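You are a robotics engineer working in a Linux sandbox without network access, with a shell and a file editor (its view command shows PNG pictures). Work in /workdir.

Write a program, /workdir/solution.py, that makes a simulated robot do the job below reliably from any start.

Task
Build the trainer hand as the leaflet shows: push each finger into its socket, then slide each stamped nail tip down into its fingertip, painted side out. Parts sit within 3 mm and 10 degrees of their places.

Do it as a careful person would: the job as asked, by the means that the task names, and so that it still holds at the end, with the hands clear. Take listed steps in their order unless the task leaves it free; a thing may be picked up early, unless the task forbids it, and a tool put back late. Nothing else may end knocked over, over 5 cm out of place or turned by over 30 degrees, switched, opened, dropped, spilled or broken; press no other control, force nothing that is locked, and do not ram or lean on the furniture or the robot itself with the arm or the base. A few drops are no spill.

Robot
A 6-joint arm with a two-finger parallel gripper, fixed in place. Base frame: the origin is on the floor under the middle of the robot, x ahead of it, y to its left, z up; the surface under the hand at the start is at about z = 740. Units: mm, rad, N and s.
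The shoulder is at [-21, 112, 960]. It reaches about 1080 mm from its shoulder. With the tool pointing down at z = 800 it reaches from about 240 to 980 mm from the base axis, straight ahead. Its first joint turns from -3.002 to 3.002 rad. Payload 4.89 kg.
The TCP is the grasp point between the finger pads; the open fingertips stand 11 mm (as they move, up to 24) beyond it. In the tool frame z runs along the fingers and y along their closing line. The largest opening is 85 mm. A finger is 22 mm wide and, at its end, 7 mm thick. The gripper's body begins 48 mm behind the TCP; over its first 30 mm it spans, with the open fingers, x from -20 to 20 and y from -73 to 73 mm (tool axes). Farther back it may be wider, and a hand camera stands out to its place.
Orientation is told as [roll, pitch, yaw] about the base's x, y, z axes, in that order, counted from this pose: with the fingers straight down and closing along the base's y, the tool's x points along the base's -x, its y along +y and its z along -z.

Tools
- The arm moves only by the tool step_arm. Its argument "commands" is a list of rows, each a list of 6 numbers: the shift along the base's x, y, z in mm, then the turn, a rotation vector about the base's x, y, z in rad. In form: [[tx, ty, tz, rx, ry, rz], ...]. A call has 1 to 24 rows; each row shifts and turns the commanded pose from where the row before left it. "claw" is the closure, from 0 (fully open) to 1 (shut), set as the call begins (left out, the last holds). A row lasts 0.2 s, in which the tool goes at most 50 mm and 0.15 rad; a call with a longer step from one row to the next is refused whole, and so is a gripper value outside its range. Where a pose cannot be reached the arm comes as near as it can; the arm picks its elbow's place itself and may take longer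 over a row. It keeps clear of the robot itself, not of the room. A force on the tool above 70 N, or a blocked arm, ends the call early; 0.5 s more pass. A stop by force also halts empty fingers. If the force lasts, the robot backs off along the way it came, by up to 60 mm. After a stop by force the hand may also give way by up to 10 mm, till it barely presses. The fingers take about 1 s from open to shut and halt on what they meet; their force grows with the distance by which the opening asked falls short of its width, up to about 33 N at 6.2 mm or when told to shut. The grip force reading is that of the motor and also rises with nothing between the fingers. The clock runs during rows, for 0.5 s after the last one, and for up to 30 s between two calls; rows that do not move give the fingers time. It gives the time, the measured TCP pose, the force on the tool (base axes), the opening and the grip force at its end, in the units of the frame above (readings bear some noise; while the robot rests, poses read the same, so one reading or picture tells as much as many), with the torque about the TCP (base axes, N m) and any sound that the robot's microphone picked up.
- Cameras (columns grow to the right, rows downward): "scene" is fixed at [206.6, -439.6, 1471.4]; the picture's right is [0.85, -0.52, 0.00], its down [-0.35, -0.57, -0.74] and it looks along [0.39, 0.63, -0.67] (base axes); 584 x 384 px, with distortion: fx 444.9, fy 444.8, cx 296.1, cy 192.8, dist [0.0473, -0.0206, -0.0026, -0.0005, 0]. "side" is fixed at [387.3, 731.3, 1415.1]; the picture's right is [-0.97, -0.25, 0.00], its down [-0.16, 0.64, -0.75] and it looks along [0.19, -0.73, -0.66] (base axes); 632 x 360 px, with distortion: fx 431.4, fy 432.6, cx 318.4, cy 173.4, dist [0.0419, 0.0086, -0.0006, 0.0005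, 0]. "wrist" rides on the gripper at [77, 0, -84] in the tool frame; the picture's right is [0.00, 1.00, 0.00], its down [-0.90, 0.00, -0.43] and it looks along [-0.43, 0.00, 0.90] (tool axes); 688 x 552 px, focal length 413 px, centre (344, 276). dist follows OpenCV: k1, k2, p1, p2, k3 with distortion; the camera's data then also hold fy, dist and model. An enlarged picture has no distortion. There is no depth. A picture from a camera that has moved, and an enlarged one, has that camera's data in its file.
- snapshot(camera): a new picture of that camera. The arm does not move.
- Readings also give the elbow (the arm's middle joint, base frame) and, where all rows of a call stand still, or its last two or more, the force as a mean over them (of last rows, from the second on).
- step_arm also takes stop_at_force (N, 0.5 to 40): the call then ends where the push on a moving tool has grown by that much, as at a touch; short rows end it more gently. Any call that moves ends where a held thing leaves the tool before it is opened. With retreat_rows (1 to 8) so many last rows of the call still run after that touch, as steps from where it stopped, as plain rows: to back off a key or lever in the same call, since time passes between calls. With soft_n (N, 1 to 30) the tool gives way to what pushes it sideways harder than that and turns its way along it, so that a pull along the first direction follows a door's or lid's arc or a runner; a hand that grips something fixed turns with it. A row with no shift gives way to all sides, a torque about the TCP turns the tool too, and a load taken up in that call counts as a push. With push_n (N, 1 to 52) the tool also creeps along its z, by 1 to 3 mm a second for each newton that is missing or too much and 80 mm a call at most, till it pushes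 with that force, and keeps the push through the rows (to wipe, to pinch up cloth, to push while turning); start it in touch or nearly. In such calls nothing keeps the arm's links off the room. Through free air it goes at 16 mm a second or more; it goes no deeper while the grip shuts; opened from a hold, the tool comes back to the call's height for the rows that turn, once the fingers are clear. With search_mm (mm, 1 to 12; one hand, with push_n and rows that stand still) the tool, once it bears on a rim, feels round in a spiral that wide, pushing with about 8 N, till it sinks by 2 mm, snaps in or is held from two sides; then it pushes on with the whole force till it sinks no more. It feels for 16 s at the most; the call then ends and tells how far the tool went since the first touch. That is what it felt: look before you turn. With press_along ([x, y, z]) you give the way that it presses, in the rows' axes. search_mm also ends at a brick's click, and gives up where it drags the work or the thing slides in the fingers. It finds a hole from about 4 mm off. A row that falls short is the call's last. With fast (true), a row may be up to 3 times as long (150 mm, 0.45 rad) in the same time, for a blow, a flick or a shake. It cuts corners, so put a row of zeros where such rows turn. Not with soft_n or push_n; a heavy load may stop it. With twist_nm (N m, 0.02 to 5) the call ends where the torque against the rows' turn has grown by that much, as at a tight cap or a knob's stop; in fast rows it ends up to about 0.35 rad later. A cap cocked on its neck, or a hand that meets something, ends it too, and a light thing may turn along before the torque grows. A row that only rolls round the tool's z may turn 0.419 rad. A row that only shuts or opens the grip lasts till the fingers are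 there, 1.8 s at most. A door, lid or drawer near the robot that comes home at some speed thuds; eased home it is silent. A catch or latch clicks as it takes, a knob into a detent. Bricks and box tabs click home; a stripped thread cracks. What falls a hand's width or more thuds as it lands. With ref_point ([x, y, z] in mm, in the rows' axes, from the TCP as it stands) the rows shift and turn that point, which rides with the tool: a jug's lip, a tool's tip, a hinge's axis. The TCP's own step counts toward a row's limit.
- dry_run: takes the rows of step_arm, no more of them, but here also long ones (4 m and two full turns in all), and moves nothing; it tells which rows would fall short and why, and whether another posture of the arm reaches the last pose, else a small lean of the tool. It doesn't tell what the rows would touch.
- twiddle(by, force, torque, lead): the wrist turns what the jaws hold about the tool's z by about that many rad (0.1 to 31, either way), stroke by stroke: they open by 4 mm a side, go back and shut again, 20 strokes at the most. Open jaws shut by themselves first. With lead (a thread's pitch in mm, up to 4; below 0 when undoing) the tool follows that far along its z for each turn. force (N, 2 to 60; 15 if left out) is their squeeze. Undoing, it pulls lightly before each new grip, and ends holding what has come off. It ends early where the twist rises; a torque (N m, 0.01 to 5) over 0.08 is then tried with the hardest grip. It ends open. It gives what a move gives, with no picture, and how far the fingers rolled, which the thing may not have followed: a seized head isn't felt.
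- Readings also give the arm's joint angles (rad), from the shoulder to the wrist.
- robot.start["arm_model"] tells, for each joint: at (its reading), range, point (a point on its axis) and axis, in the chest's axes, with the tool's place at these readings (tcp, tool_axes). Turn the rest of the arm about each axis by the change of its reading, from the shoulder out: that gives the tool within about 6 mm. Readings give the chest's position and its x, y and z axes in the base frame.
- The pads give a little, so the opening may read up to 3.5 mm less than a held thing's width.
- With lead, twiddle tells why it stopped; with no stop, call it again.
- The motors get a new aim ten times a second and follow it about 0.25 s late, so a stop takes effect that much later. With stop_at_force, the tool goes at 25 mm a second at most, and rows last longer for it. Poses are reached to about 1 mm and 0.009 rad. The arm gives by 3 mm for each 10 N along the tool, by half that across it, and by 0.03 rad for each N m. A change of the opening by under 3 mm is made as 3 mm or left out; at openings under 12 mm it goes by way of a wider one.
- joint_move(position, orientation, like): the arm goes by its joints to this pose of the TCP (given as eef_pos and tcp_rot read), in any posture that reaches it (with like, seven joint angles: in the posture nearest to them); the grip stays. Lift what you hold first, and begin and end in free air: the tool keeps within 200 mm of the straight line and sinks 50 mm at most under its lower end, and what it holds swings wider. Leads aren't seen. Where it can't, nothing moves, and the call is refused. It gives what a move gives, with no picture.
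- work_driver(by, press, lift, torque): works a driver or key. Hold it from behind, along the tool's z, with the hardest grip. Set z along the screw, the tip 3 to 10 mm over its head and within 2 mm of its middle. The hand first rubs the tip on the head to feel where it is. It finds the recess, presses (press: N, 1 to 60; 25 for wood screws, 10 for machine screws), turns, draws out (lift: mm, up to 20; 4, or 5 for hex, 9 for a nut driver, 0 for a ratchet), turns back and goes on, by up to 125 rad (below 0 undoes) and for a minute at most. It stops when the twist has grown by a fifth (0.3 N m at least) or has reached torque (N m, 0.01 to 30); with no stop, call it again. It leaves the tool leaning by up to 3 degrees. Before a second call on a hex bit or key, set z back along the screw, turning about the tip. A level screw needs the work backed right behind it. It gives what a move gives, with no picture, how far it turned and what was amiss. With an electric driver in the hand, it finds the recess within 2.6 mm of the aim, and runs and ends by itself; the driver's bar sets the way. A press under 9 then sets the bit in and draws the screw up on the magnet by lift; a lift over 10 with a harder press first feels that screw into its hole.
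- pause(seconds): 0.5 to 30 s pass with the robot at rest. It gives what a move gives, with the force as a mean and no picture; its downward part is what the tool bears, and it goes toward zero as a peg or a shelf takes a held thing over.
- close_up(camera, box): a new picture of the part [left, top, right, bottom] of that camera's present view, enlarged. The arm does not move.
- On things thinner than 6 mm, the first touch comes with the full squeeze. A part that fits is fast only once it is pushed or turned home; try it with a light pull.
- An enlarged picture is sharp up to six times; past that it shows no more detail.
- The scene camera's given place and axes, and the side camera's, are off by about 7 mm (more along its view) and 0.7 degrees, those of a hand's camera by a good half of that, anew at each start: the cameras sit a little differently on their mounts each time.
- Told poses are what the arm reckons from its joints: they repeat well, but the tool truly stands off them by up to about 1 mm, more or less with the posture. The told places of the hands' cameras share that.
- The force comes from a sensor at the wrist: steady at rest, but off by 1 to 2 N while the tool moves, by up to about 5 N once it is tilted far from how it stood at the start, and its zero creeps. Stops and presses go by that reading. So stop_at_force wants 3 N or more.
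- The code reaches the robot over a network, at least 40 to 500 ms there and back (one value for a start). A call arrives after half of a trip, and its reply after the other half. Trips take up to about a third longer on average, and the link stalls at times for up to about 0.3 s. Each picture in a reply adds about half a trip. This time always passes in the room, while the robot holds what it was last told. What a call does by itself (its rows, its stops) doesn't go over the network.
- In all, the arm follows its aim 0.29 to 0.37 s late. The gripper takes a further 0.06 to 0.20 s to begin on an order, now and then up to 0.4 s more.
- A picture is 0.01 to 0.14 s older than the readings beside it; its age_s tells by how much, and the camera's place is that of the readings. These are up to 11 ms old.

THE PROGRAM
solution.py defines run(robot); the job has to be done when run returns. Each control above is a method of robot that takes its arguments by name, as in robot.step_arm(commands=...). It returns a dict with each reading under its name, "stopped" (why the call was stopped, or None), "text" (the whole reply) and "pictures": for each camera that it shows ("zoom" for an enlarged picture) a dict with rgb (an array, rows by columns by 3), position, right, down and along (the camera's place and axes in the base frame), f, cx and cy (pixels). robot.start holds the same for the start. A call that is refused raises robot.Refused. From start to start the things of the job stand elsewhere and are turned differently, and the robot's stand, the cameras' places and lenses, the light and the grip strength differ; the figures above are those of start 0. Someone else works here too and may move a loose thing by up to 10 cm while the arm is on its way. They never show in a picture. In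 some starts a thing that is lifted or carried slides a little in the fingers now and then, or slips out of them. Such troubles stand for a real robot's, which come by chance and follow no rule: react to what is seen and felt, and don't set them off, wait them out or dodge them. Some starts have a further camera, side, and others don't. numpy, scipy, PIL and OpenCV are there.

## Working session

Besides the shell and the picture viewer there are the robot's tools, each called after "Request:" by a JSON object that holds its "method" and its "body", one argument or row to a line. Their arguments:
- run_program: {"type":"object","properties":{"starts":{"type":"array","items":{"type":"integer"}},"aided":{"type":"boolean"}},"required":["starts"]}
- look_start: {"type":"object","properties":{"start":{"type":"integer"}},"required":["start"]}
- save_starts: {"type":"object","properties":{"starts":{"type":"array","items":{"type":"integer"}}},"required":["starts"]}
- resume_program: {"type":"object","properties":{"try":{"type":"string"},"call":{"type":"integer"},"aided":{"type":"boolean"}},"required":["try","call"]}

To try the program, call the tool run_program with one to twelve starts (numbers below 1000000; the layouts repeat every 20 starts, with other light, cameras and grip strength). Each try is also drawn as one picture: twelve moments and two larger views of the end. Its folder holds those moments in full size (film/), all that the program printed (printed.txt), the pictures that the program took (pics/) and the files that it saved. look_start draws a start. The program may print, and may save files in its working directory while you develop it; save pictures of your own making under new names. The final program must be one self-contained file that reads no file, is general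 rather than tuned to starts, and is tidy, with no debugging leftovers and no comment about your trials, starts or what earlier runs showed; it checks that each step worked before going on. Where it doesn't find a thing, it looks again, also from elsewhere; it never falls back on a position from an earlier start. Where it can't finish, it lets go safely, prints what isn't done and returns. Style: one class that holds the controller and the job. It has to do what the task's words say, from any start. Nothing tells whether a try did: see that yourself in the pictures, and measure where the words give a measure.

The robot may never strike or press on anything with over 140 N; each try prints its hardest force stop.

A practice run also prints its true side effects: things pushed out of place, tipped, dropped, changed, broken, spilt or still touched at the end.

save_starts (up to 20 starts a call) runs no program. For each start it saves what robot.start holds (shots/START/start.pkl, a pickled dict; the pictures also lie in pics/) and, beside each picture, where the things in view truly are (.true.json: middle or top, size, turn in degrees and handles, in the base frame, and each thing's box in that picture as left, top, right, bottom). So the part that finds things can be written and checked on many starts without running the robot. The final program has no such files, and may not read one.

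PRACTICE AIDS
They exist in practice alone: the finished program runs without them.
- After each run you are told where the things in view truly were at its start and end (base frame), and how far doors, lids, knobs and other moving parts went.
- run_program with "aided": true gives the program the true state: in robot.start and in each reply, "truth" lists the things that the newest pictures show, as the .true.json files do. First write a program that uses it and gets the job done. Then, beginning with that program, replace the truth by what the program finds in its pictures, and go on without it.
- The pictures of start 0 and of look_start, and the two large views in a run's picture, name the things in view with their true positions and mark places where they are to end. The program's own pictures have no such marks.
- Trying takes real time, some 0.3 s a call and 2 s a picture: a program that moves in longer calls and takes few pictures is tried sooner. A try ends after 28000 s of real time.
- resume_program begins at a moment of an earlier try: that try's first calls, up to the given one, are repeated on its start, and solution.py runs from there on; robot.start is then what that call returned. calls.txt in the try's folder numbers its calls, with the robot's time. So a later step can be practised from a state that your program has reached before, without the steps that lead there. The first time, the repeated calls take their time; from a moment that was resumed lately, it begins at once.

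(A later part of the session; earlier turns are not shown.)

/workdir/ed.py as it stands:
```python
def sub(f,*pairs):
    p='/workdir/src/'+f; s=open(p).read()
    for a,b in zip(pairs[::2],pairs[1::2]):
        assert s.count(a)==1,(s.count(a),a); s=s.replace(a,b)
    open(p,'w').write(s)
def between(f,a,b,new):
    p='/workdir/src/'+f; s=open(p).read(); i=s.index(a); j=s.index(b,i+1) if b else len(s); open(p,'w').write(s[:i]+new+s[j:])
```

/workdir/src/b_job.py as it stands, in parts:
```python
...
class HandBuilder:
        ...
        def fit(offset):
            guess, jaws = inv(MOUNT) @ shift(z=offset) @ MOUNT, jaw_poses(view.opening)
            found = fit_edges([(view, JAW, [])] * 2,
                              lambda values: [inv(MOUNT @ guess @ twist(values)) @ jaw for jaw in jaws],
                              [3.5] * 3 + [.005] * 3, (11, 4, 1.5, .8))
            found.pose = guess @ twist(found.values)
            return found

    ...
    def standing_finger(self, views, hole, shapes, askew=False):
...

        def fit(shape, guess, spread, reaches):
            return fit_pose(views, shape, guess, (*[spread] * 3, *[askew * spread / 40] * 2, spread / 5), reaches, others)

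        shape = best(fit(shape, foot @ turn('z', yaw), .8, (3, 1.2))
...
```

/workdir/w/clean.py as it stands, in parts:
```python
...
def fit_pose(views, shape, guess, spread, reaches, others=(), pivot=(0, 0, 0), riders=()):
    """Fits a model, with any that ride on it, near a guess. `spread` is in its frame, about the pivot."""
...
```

```bash
cd /workdir && sed -n 800,1170p src/b_job.py
```

```text
    def lying_grasp(self, part, along, yaw, pitch, aside=0):
        """A grasp of a lying part: the tool's pose, the jaws' width on it and round it, and their room.

        The pads stay just off the floor for a finger, and touch it for a nail tip.
        """
        shape, axis = part.shape, self.axis_of(part)
        endwise, flatness = yaw % 180 == 90, abs(part.pose[2, 0]) / norm(part.pose[2, :2])
        width = shape.top if endwise else 2 * np.interp(flatness, (0, 1), shape.half)
        opening = min(85, width + (7 if shape.nail else GAP))
        tool = axis @ shift(along) @ turn('ZY', yaw, pitch) @ HOME @ shift(aside, 0, 3 - fingertip(width))
        bottom = axis[2, 3] - shape.half[0] - leans(part) * shape.waist * abs(part.pose[2, 2])
        floor = max([bottom - 3] + [floor for floor in self.floors_about(axis[:3, 3], 20) if floor < bottom + 3])
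        lowest = apply(tool, [(x, 0, fingertip(width)) for x in (-11, 11)])[:, 2].min()
        tool = shift(z=floor + (-1.5 if shape.nail else .8) - lowest) @ tool
        things = standing_out(self.things(part), floor + 2)
        room = min(self.room(tool @ shift(z=-back), opening, things) for back in (0, 20, 40))
        room = min(room, self.room(shift(z=40) @ tool, width, things))
        return Record(tool=tool, width=width, opening=opening, room=room)

    def propped_grasp(self, part):
        """The grasp of a nail tip that is propped on an edge, with the pads' corners reaching under its sides."""
        width, things = 2 * part.shape.half[1], self.things(part)
        axis = self.axis_of(part) @ turn('y', -np.degrees(np.arcsin(part.pose[2, 2])))
        for along, under in product((1, 0, -1, -2, -3), (4.6, 4)):
            tool = axis @ shift(along, 0, -under) @ turn('y', 62) @ HOME @ shift(11, 0, -fingertip(width))
            if min(self.room(tool @ shift(z=-back), width + 8, things) for back in (0, 20, 40)) > .7:
                return Record(tool=tool, width=width, opening=width + 8)
        return None

    def feasible(self, grasp, *onward):
        """Whether the arm can get to this grasp, and from there to further poses."""
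        return (self.within_limit(grasp.tool, *onward) and self.open_above(grasp.tool @ shift(z=-40), grasp.opening)
                and self.reachable(grasp.tool, *onward))

    def slanted_grasp(self, part):
        """The grasp from which a turn of the wrist stands the part up, or None if there is no room for it."""
        grasp = self.propped_grasp(part) if part.shape.nail else self.lying_grasp(part, -5, 0, 45)
        roomy = grasp and (part.shape.nail or grasp.room > 6)
        return grasp if roomy and self.feasible(grasp) else None

    def take_lying(self, part, grasp):
        self.travel(grasp.tool @ shift(z=-40), grasp.opening)
        view = self.picture(apply(part.pose, [(0, 0, 0), (0, 0, part.shape.top)]), 16)
        middle = self.axis_of(part)
        found = fit_edges([(view, part.shape, carried(inv(view.pose), self.things(part) + view.hand))],
                          lambda values: [inv(view.pose) @ middle @ twist([*values[:2], 0, 0, 0, values[2]])
                                          @ inv(middle) @ part.pose], (1, 1, .03), (3, 1.2, .8))
        if found.match < GOOD - .1:
            raise RuntimeError(f'the {part.shape.name} is no longer where it was')
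        drift = shift(*middle[:3, :2] @ found.values[:2])
        part.pose = drift @ part.pose
        self.grasp(part, drift @ grasp.tool, grasp.width)
        self.step([[0, 0, 3, 0, 0, 0]])
        self.move(shift(z=42) @ self.tool)

    def laying_spots(self, part):
        """Level frames at which to let go of a part, each with the frame in which it then comes to rest.

        A finger, or a nail tip that leans, is laid flat in front of the board. A flat nail tip is let go
        over the board's edge, tilts off it and stays propped on it.
        """
        shape = part.shape
        if not shape.nail or leans(part):
            return [[self.board @ shift(-150, y, shape.half[0] - BOARD_THICKNESS) @ turn('z', yaw)] * 2
                    for y, yaw in product((-150, 60, 200) if shape.nail else (200, 60, -150), (90, -90, 45, -45))]
        half_x, half_y = BOARD_HALF
        edges = [self.board @ shift(x, y) @ turn('z', yaw) for x, y, yaw in
                 [(-half_x, -215, 0), (-half_x, 200, 0), (55, -half_y, 90), (-55, half_y, -90)]]
        middle = shift(-7.5, 0, shape.half[0])
        return [(edge @ middle, edge @ turn('y', -17) @ middle) for edge in edges]

    def ways_to_take(self, part):
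        """Arguments for lying_grasp: across the part's sides, or over its ends if it is short enough.

        The sides of a nail tip are thin, and give a hold only where they are off the floor.
        """
        shape = part.shape
        if leans(part):
            return list(product(-np.sign(part.pose[2, 2]) * np.arange(0, 19, 2), (0, 180), [0], [0]))
        if shape.nail:
            return list(product([0], (90, -90), [0], (0, 4, -4, 7, -7)))
        reach, pitches = shape.top - shape.waist - 10, (0, 20, -20, 40, -40)
        across = product((0, reach, -reach), (0, 180), pitches, [0])
        endwise = product([shape.top / 2 - shape.waist], (90, -90), pitches, (0, 5, -5))
        return [*across, *(endwise if shape.top + GAP < 85 else [])]

    def plan_lay_out(self, part):
        """A grasp of a lying part and the tool's pose for laying it down where a better grasp has room, or None."""
        shape, axis, things = part.shape, self.axis_of(part), self.things(part)
        grasps = [(self.lying_grasp(part, *way), (abs(way[0]) + abs(way[2]) + abs(way[3])) / 15)
                  for way in self.ways_to_take(part)]
        grasps.sort(key=lambda pair: pair[1] - min(pair[0].room, 3 if shape.nail else 6))
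        for (grasp, _), (spot, rest) in product(grasps, self.laying_spots(part)):
            laid, tool = Record(shape=shape, pose=rest @ inv(axis) @ part.pose), spot @ inv(axis) @ grasp.tool
            if (grasp.room > 1.5 and self.room(tool, grasp.opening, standing_out(things, spot[2, 3])) > 10
                    and self.feasible(grasp, tool) and (leans(part) or self.slanted_grasp(laid))):
                return grasp, tool
        return None

    def lay_out(self, part, grasp, tool):
        self.take_lying(part, grasp)
        self.travel(shift(z=25) @ tool)
        self.feel(DOWN, [4] * 4 + [.8] * 16, 4)
        self.loose.append(self.release())

    def way_out(self, part, frame):
        """How far to push a lying part along the frame's x, and whether it then lies in the open.

        It must not come nearer to anything, nor drop into a gap when it leaves what it lies on.
        """
        shape, ground = part.shape, frame[2, 3]
        things = standing_out(self.things(), min(ground, self.board[2, 3]) + 2)
        bodies = [[(model([body]), place)] for other, place in things for body in other.solids
                  if apply(place, body.corners)[:, 2].max() > ground + 2
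                  or clearance([(shape, shift(z=-4) @ part.pose)], [(model([body]), place)]) > 0]
        gaps = [min(clearance([(shape, part.pose)], body) - .5, 5) for body in bodies]
        for length in range(5, 150, 5):
            end = frame @ shift(length)
            moved = shift(z=min(0, self.support_under(end[:3, 3]) - ground)) @ end @ inv(frame) @ part.pose
            if any(clearance([(shape, moved)], body, 5) < gap for body, gap in zip(bodies, gaps)):
                break
            floors = self.floors_about(end[:3, 3], shape.half[1])
            rise = max(floors) + shape.half[0] - end[2, 3]
            across = Record(shape=shape, pose=end @ shift(0, -shape.top / 2, rise) @ turn('ZY', 90, 90))
            if length > 15 and len(floors) == 1 and self.lying_grasp(across, *self.ways_to_take(across)[0]).room > 5:
                return length, True
        return min(length - 5, 25), False

    def pushes(self, part):
        """Ways to push a lying part, each with the pose of the shut jaws on a floor beside it, and their shift.

        The cheapest is short, square to the part's middle, and made with the tool upright.
        """
        dots = apply(part.pose, np.vstack([body.dots for body in part.shape.solids]))
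        middle, ground = dots.mean(0), self.support_under(dots[dots[:, 2].argmin()])
        floors = {ground} | {floor for floor in self.floors_about(middle, 25) if floor > ground}
        for bearing in range(0, 360, 15):
            frame = shift(*middle[:2], ground) @ turn('z', self.board_yaw() + bearing)
            length, frees = self.way_out(part, frame)
            for floor, aside in product(floors if length >= 15 else [], range(-21, 22, 3)):
                start = frame @ shift(0, aside, floor - ground)
                x, y, z = apply(inv(start), dots).T
                if ((abs(y) < 7) & (z > 1.4)).any():
                    for rake, pitch in product((0, 18, 35), (0, 20, -20, 40, -40)):
                        run_up = 3 - (x - 6 * (z > 5) - z * np.tan(np.radians(rake)))[abs(y) < 14].min()
                        tool = (start @ shift(-run_up) @ turn('YX', rake, pitch) @ shift(-6.5, 9 * np.sign(pitch))
                                @ turn('z', 90) @ HOME @ shift(z=-fingertip(0)))
                        cost = (length / 25 + (aside / 8) ** 2 + rake / 12 + abs(pitch) / 5
                                + 6 * abs(frame[:, 0] @ part.pose[:, 2]))
                        yield Record(tool=tool, way=frame[:3, 0] * (run_up + length), floor=floor, cost=cost,
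                                     frees=frees)

    def plan_sweep(self, pushes):
        """The tool's pose and its shift for the cheapest of these pushes that has room, or None."""
        for push in sorted(pushes, key=lambda push: push.cost):
            if abs(self.support_under(apply(push.tool, (0, 0, fingertip(0)))) - push.floor) < 1:
                things = standing_out(self.things(), push.floor + 2)
                for tool in sorted([push.tool, push.tool @ turn('z', 180)], key=lambda tool: -tool[1, 1]):
                    stages = [shift(*push.way * share) @ tool for share in np.linspace(0, 1, 7)]
                    aloft = [shift(z=30) @ stages[0], shift(z=30) @ stages[-1]]
                    if (self.within_limit(tool) and clearance(carried(tool, gripper(0)), things, 2) > 1.5
                            and all(self.room(stage, 0, things) > 1.5 for stage in stages + aloft)
                            and all(self.open_above(stage, 0) for stage in aloft)
                            and self.reachable(stages[0], stages[-1])):
                        return tool, shift(*push.way)
        return None

    def sweep(self, part, tool, way):
        """Pushes a lying part along, with the flat of the shut jaws brushing the floor."""
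        self.travel(shift(z=30) @ tool, 0)
        self.feel(DOWN, [4] * 6 + [.7] * 16, 3.5)
        start = self.tool
        for rise in (0, .3, .6, .6):
            aloft = shift(z=start[2, 3] + rise - self.tool[2, 3]) @ self.tool
            if not self.step(self.rows([aloft, shift(z=rise) @ way @ start], 5), stop_at_force=8):
                break
        part.pose = shift(*(self.tool - start)[:2, 3]) @ part.pose
        self.move(shift(z=30) @ self.tool)

    def plan_shove(self, part):
        """The tool's pose and its shift for sliding the palm away from a part near one end of its base, or None."""
        base, *racks, _ = self.surfaces()
        lying, y = [(part.shape, part.pose)], apply(inv(self.palm) @ part.pose, (0, 0, part.shape.waist))[1]
        side = np.sign(y)
        slack = clearance([base], [max(racks, key=lambda rack: clearance([rack], lying, 200))], 30)
        edge = side * max((side * body.dots[abs(body.dots[:, 2] - 58) < 4, 1]).max(initial=0) for body in PALM.solids)
        tool = (self.palm @ shift(0, edge + 15 * side, 52) @ turn('XZ', -25 * side, -90 * side) @ HOME
                @ shift(z=-fingertip(0)))
        if (slack > 8 and abs(y - 5) > BASE_HALF[1] and clearance([base], lying, 50) < 40
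                and self.room(tool, 0, self.things()) > 2 and self.within_limit(tool) and self.reachable(tool)):
            return tool, shift(*self.palm[:3, 1] * -side * (slack + 4))
        return None

    def shove(self, tool, way):
        """Slides the palm along with the shut jaws, and finds it again."""
        self.travel(tool, 0)
        self.step(self.rows([way @ tool], 4), stop_at_force=20)
        self.move(self.tool @ shift(z=-30))
        self.survey_hand()

    def make_room(self, part):
        """Pushes a hemmed-in part into the open, or else the palm away from it, or else the part a little way."""
        self.loose = [other for other in self.loose if other is not part]
        pushes = list(self.pushes(part))
        freeing = self.plan_sweep(push for push in pushes if push.frees)
        nudge = freeing or self.plan_sweep(push for push in pushes if not push.frees)
        self.loose.append(part)
        shove = not freeing and self.plan_shove(part)
        if shove:
            self.shove(*shove)
        elif nudge:
            self.sweep(part, *nudge)
        else:
            raise RuntimeError(f'there is no room to take the {part.shape.name}')

    def stand_up(self, part):
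        """Stands a lying part in a free hole of its rack, from where it can be taken from above."""
        shape = part.shape
        for _ in range(6):
            grasp = not on_edge(part) and self.slanted_grasp(part)
            if grasp:
                break
            plan = not on_edge(part) and self.plan_lay_out(part)
            if plan:
                self.lay_out(part, *plan)
            else:
                self.make_room(part)
            seen = self.lying_part(self.axis_of(part)[:3, 3], [shape], self.things(part))
            if not seen:
                raise RuntimeError(f'the {shape.name} is not where it was put')
            part.pose = seen.pose
        spot = grasp and self.plan_rack(part, inv(grasp.tool) @ part.pose, grasp.width)
        if not spot:
            raise RuntimeError(f'there is no room to stand the {shape.name} up')
        self.take_lying(part, grasp)
        if not self.rack(spot):
            raise RuntimeError(f'the {shape.name} does not go into the rack')
        if shape.nail:
            part = self.standing_nail(self.look_at_nails(), spot.hole, shape)
        else:
            middle, yaw = apply(spot.pose, (0, 0, shape.top / 2)), self.board_yaw()
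            self.loose.append(part)
            views = [self.look(middle, 110, 200, 65, yaw), self.look(middle, 10, 220, 50, yaw)]
            self.loose.pop()
            part = self.standing_finger(views, spot.hole, [shape])
        if not part or part.shape is not shape:
            raise RuntimeError(f'the {shape.name} does not stand in the rack')
        self.loose.append(part)
        return part

    # ------------------------------------------------------------ the job

    def seat_of(self, place, shape):
        """The pose of a part that is home in this place."""
        if not shape.nail:
            return self.palm @ shift(*SOCKETS[place]) @ shift(z=-PEG)
        finger, on_palm = self.seated.get((place, False)) or (KINDS[place], shift(*SOCKETS[place]) @ shift(z=-PEG))
        return self.palm @ on_palm @ shift(SLOT_WALL - NAIL_THICKNESS / 2 - .15, 0, finger.top - SLOT_DEPTH)

    def sight_seat(self, view, place, shape):
        """Measures the socket, or the fingertip, that is about to take the held part."""
        load = carried(self.tool, self.load())
        if not shape.nail:
            self.palm = refit(view, PALM, [self.palm], (1, 1, .3, 0, 0, .008), (4, 1.5, .6), load,
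                              pivot=(0, 0, 100), riders=self.seated.values())
            return
        finger, on_palm = self.seated[place, False]
        others = load + carried(self.palm, [thing for key, thing in self.seated.items() if key != (place, False)])
        found = refit(view, finger, [self.palm @ on_palm], (.7, .7, .2, 0, 0, .03), (2.5, 1, .5, .4), others,
                      GOOD - .05)
        self.seated[place, False] = finger, inv(self.palm) @ found

    def fit_part(self, place, shape):
        """Takes a part of this shape, pushes it home in its place, and checks that it sits there."""
        if not self.held:
            parts = [part for part in self.loose if part.shape is shape]
            if not parts:
                raise RuntimeError(f'no {shape.name} is to be seen')
            part = parts[0] if parts[0].upright else self.stand_up(parts[0])
            self.take_upright(part, self.seat_of(place, shape))
        part, seat = self.held, self.seat_of(place, shape)
        self.travel(shift(z=shape.depth + (25 if shape.nail else 35)) @ seat @ inv(part.grip))
        view = self.picture([apply(seat, (0, 0, shape.depth)), apply(self.tool @ part.grip, (0, 0, shape.top))],
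                            11 if shape.nail else 18)
        self.check_grip(view)
        self.sight_seat(view, place, shape)
        seat = self.seat_of(place, shape)
        if not self.enter(seat, shape.depth):
            raise RuntimeError(f'the {shape.name} does not go in')
        self.push_home(seat)
        self.release()
        view = self.picture(apply(seat, [(0, 0, shape.depth), (0, 0, shape.top)]), 14)
        found = fit_pose([view], shape, seat, (.3, .2, 1.5, 0, .01, .04), (4, 1.5, .6), self.things())
        self.seated[place, shape.nail] = shape, inv(self.palm) @ seat
        if found.match < GOOD or abs(found.pose[2, 3] - seat[2, 3]) > 1.8:
            self.check_hand(self.look_at_hand())
        if (place, shape.nail) not in self.seated:
            raise RuntimeError(f'the {shape.name} does not sit in its place')

    def set_down(self):
        """Lays the held part down on a free spot in front of the board."""
        things, attitude = self.things()[1:], turn('y', 35 * self.held.upright) @ HOME
        spots = [self.board @ shift(-150, y, 125) @ attitude for y in (60, -60, 180, -180)]
        self.travel(max(spots, key=lambda spot: self.room(shift(z=-110) @ spot, 85, things)))
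        self.feel(DOWN, [4] * 36, 4)
        self.release(2 * GAP)

    def recover(self):
        """Finds everything afresh. A part that is held upright gets a second chance before it goes back."""
        part = self.held
        if part:
            self.survey_hand()
            part.setbacks += 1
            if part.upright and part.setbacks < 2 and any(part.shape is shape for _, shape in self.open_steps()[:1]):
                return
            spot = part.setbacks < 3 and self.plan_rack(part, part.grip, part.width)
            if not (spot and self.rack(spot)):
                self.set_down()
        self.loose = []
        self.survey_parts(self.survey_hand())

    def undone(self):
        return [(place, shape) for place, shape in JOB if (place, shape.nail) not in self.seated]

    def open_steps(self):
        """The steps that can be taken now and have not been given up, in their order."""
        return [(place, shape) for place, shape in self.undone()
                if self.setbacks[place, shape.nail] < TRIES and (not shape.nail or (place, False) in self.seated)]

    def finish(self):
        """Puts down whatever is still held, moves clear, and tells what is not done."""
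        part, self.held = self.held, None
        if part:
            self.feel(DOWN, [4] * 130, 4)
            self.set_jaws(min(85, self.opening + 20))
        self.step([[0, 0, 30, 0, 0, 0]] * 3)
        for place, shape in self.undone():
            print(f'Not done: the {shape.name} ({place})')

    def run(self):
        surveyed, finished = False, False
        while not finished and self.setbacks['survey'] < TRIES:
            step = 'survey'
            try:
                if not surveyed:
                    self.recover()
                    surveyed = True
                steps = self.open_steps()
                if steps:
                    step = steps[0][0], steps[0][1].nail
                    self.fit_part(*steps[0])
                    continue
                fitted = len(self.seated)
                self.check_hand(self.look_at_hand())
                if len(self.seated) < fitted:
                    raise RuntimeError('a part has left its place')
                finished = True
            except (RuntimeError, ValueError, self.robot.Refused) as trouble:
                print(f'Setback: {trouble}')
                self.setbacks[step] += 1
                surveyed = False
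        self.finish()


def run(robot):
    HandBuilder(robot).run()
```

```bash
cd /workdir && python - <<'E'
from ed import *
sub('b_job.py', """        def fit(shape, guess, spread, reaches):
            return fit_pose(views, shape, guess, (*[spread] * 3, *[askew * spread / 40] * 2, spread / 5), reaches, others)
""", """        def fit(shape, guess, play, reaches):
            lean = play / 40 if askew else 0
            return fit_pose(views, shape, guess, (play, play, play, lean, lean, play / 5), reaches, others)
""")
E
python build.py && awk 'length>120{print FILENAME": "FNR}' w/clean.py; wc -l w/clean.py; cat build.py; cat lg.sh; cat src/z_dev.py | head -120; python -m pyflakes w/clean.py 2>&1 | head
```

```text
1711 w/clean.py
import sys
s=open('/workdir/src/a_geo.py').read()+open('/workdir/src/b_job.py').read()
open('/workdir/w/clean.py','w').write(s)
if 'final' not in sys.argv:
    s+='\n_SEED = 0; _MOST = 9; _STATE = None\n'
    for a in sys.argv[1:]:
        if '=' in a: s+='_'+a+'\n'
        else:
            import replay; h=replay.begin(a); s+='_STATE = '+repr([x.tolist() for x in (h.correction,h.board,h.palm)])+'\n'
    s+=open('/workdir/src/z_dev.py').read()
    if any(a.startswith('EXP=') for a in sys.argv): s+=open('/workdir/src/z_exp.py').read()
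    if any(a.startswith('PN=') for a in sys.argv): s+=open('/workdir/src/z_drop.py').read()
open('/workdir/solution.py','w').write(s); compile(s,'solution.py','exec')
#!/bin/bash
# lg.sh run_start from_time to_time width lines
awk -v a=${2:-0} -v b=${3:-99999} '{t=substr($1,2)+0; if(t>=a&&t<=b)print}' runs/$1/log.txt | grep -v "survey_nails\|measure_palm\|standing_finger\|fit_in_hole\|board_in\|find_palm\|check_hand\|standing_nail\|picture.*look\|fit check_grip" | sed 's/the force on the tool changed by as much as was asked; the commanded pose now lies on the row.s line, as far along as the tool got/F/' | cut -c1-${4:-200} | head -${5:-40}


# ======== development only ========
import pickle as _pk, time as _t, sys as _sys
_log = open('log.txt', 'w'); _views = []; _t0 = _t.time(); _B = []
np.set_printoptions(precision=2, suppress=True, linewidth=200)
def _say(*a): print(f'[{_B[0].reply["clock"]:.0f}]' if _B else '', *a, file=_log, flush=True)
_mv = make_view
def make_view(picture, correction, opening, tint=(0, 0)):
    v = _mv(picture, correction, opening, tint); v.id = len(_views); _views.append(v); v.rgb = picture['rgb']; v.marks = {}
    _pk.dump(dict(picture, opening=opening, m=untwist(correction), tint=tuple(tint), rgb=cv2.imencode('.png', picture['rgb'])[1]), open(f'v{v.id:03d}.pkl', 'wb'))
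    _say('picture', v.id, _sys._getframe(2).f_code.co_name, v.tool[:3, 3])
    for old in _views[:-12]:
        if hasattr(old, 'lab') and old.id not in _keep: _flush(old); del old.lab, old.red, old.yellow, old.light, old.rgb
    return v
_keep = set()
def _flush(v):
    im = v.rgb[:, :, ::-1].copy()
    for uv, ok in v.marks.values():
        for a, b in uv: cv2.circle(im, (int(a * 16), int(b * 16)), 12, (0, 255, 0) if ok else (0, 0, 255), -1, cv2.LINE_AA, 4)
    cv2.imwrite(f'o{v.id:03d}.jpg', im)
_best = best
def best(fits):
    r = _best(fits)
    if r.match > .3 and _sys._getframe(1).f_code.co_name not in ('standing_finger', 'find_palm'): _say('   best', _sys._getframe(1).f_code.co_name, getattr(getattr(r, 'shape', 0), 'name', ''), r.pose[:3, 3], round(float(r.match), 2), r.pose[2, :3], round(r.support))
    return r
_fe = fit_edges
def fit_edges(items, placing, spread, reaches):
    r = _fe(items, placing, spread, reaches)
    f = _sys._getframe(1)
    while f.f_code.co_name in ('fit_pose', '<genexpr>', 'fit', 'best'):
        many = many or f.f_code.co_name == '<genexpr>' if 'many' in dir() else f.f_code.co_name == '<genexpr>'
        f = f.f_back
    who = f.f_code.co_name
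    if 'many' in dir() and many or who in ('fit_in_hole', 'search', '<listcomp>'): return r
    _say('   fit', who, getattr(items[0][1], 'name', ''), sorted({i[0].id for i in items}), r.values * np.where(np.array(spread) < .19, 57.3, 1) if who != 'check_grip' else r.values * [1, 1, 1, 57.3, 57.3, 57.3], round(float(r.match), 2), round(max(-999, float(r.support))))
    for k, ((v, sh, bl), M) in enumerate(zip(items, placing(r.values)) if who != 'check_grip' else []):
        P = edge_points(v, sh, M, bl)[0]
        v.marks[who, k, len(v.marks) if who.startswith(('stand', 'survey')) else 0] = project(v, apply(M, P))[::2], r.match > GOOD
    return r
def _wrap(name, after):
    old = getattr(HandBuilder, name)
    def new(self, *a, **k):
        r = old(self, *a, **k); after(self, r, *a, **k); return r
    setattr(HandBuilder, name, new)
_wrap('feel', lambda s, r, way, strides, force: _say('   feel', force, s.reply['stopped'], s.tool[:3, 3], s.reply['wrist_force'], s.opening, 'foot', (s.tool @ s.held.grip)[:3, 3] if s.held else ''))
_wrap('grasp', lambda s, r, part, tool, width: _say('grasped', part.shape.name, s.opening, round(width, 1), (inv(tool) @ s.tool)[:3, 3]))
_wrap('plan_sweep', lambda s, r, part: r and _say('sweep', r[0][:3, 3], r[0][:3, 2], r[0][:3, 1], r[1][:3, 3]))
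_wrap('shove', lambda s, r, tool, way: _say('shoved', tool[:3, 3], way[:3, 3], s.palm[:3, 3], heading(s.palm[:, 0]), s.board[:3, 3]))
_wrap('push_home', lambda s, r, seat: _say('pushed', s.off_seat(seat)))
_wrap('enter', lambda s, r, seat, depth, least=5: _say('insert', r, seat[:3, 3], (s.tool @ s.held.grip)[:3, 3] - seat[:3, 3]))
_st = HandBuilder.note
def _note(s, reply):
    _st(s, reply)
    if 'push' in str(reply.get('text'))[:300] or _sys._getframe(2).f_back and _sys._getframe(3).f_code.co_name in ('sweep', 'shove'): _say('   text', s.tool[:3, 3], reply.get('wrist_force'), reply.get('stopped'))
    if reply.get('stopped') and 'changed by as much' not in reply['stopped']: _say('STOP', reply['stopped'][:90], s.tool[:3, 3], s.opening, reply['wrist_force'])
HandBuilder.note = _note
_cg = HandBuilder.check_grip
def _check(s, view):
    g = s.held.grip; _keep.discard(-1)
    try: _cg(s, view)
    finally:
        P = shift(z=fingertip(s.opening) - 8); d = untwist(inv(P) @ s.held.grip @ inv(g) @ P) * [1, 1, 1, 57.3, 57.3, 57.3]
        _say('   grip', 'SLID' if norm(d) > 2.5 else '', d)
        view.marks['grip'] = project(view, apply(inv(view.pose) @ view.tool @ s.held.grip, edge_points(view, s.held.shape, inv(view.pose) @ view.tool @ s.held.grip, carried(inv(view.pose), view.hand))[0]))[::2], True
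HandBuilder.check_grip = _check
_wrap('find_board', lambda s, r: _keep.add(r.id))
_wrap('recover', lambda s, r: _say('survey', s.board[:3, 3], round(s.board_yaw(), 1), s.palm[:3, 3], round(heading(s.palm[:, 0]), 1), [(p.shape.name[:6], apply(inv(s.board) @ p.pose, (0, 0, p.shape.waist)).round().tolist(), round(heading(p.pose[:, 2])), round(np.degrees(np.arcsin(p.pose[2, 2]))), round(p.pose[2, 0], 1).item()) for p in s.loose if p.pose[2, 2] < .99], 'missing', [k.name[:6] for k in s.missing(FINGERS + NAILS)]))
_wrap('fit_part', lambda s, r, place, shape: _say('== DONE', place, shape.name))
_print = print; _last = ['']
def print(*a, **k):
    if 'file' in k or a[0] != _last[0]: _print(*a, **k)
    if 'file' not in k: _last[0] = a[0]
    if 'file' not in k: _say('!!', *a)
def run(robot):
    if 'arm_model' not in robot.start:
        robot.start = dict(robot.step_arm(commands=[[0] * 6]), arm_model={'point': [[60, 0, 0]]})
    b = HandBuilder(robot); _B.append(b)
    if _STATE:
        b.correction, b.board, b.palm = map(np.array, _STATE); b.calibrated = True
        for place, shape in JOB[:_SEED]: b.seated[place, shape.nail] = shape, inv(b.palm) @ b.seat_of(place, shape)
    try: b.run()
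    finally:
        for v in _views:
            if hasattr(v, 'rgb'): _flush(v)
        _print('clock', b.reply['clock'], 'real', round(_t.time() - _t0), 'cpu', round(_t.process_time()), 'pictures', len(_views))
_stp = HandBuilder.step
def _step1(s, rows, **o):
    r = _stp(s, rows, **o)
    if r and _sys._getframe(1).f_code.co_name in ('ease', '_step') and o.get('stop_at_force') == 9:
        _say('EASE STOP', s.tool[:3, 3], s.tool[:3, 2], s.tool[:3, 0], s.opening, s.reply['wrist_force'], s.reply['ft_torque'], s.reply['joint angles'], 'room', s.room(s.tool, s.opening, s.things()))
        s.picture(); 
        for cam in ('scene', 'side'):
            try: cv2.imwrite(f'stop{s.reply["clock"]:.0f}_{cam}.png', s.robot.snapshot(camera=cam)['pictures'][cam]['rgb'][:, :, ::-1])
            except Exception as e: pass
        if _MOST == 0: raise SystemExit
    return r
HandBuilder.step = _step1
_fa = front_at
def front_at(view, place):
    r = _fa(view, place)
    if _sys._getframe(1).f_code.co_name in ('standing_nail', 'lying_part') and paint_at(view, place) is SNOWFLAKE:
        face = covered(view, [(model([box((-.1, .1), (-4, 4), (13, 30))]), place)])
        _say('   white', _sys._getframe(1).f_code.co_name[:5], view.id, round(float(np.ptp(np.percentile(view.yellow[face], (3, 97)))), 2), place[:3, 3])
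    return r
_sh = HandBuilder.shove
def _shove(s, tool, way):
    _sh(s, tool, way)
    if _MOST == 1: raise SystemExit
HandBuilder.shove = _shove
python3.13: No module named pyflakes
```

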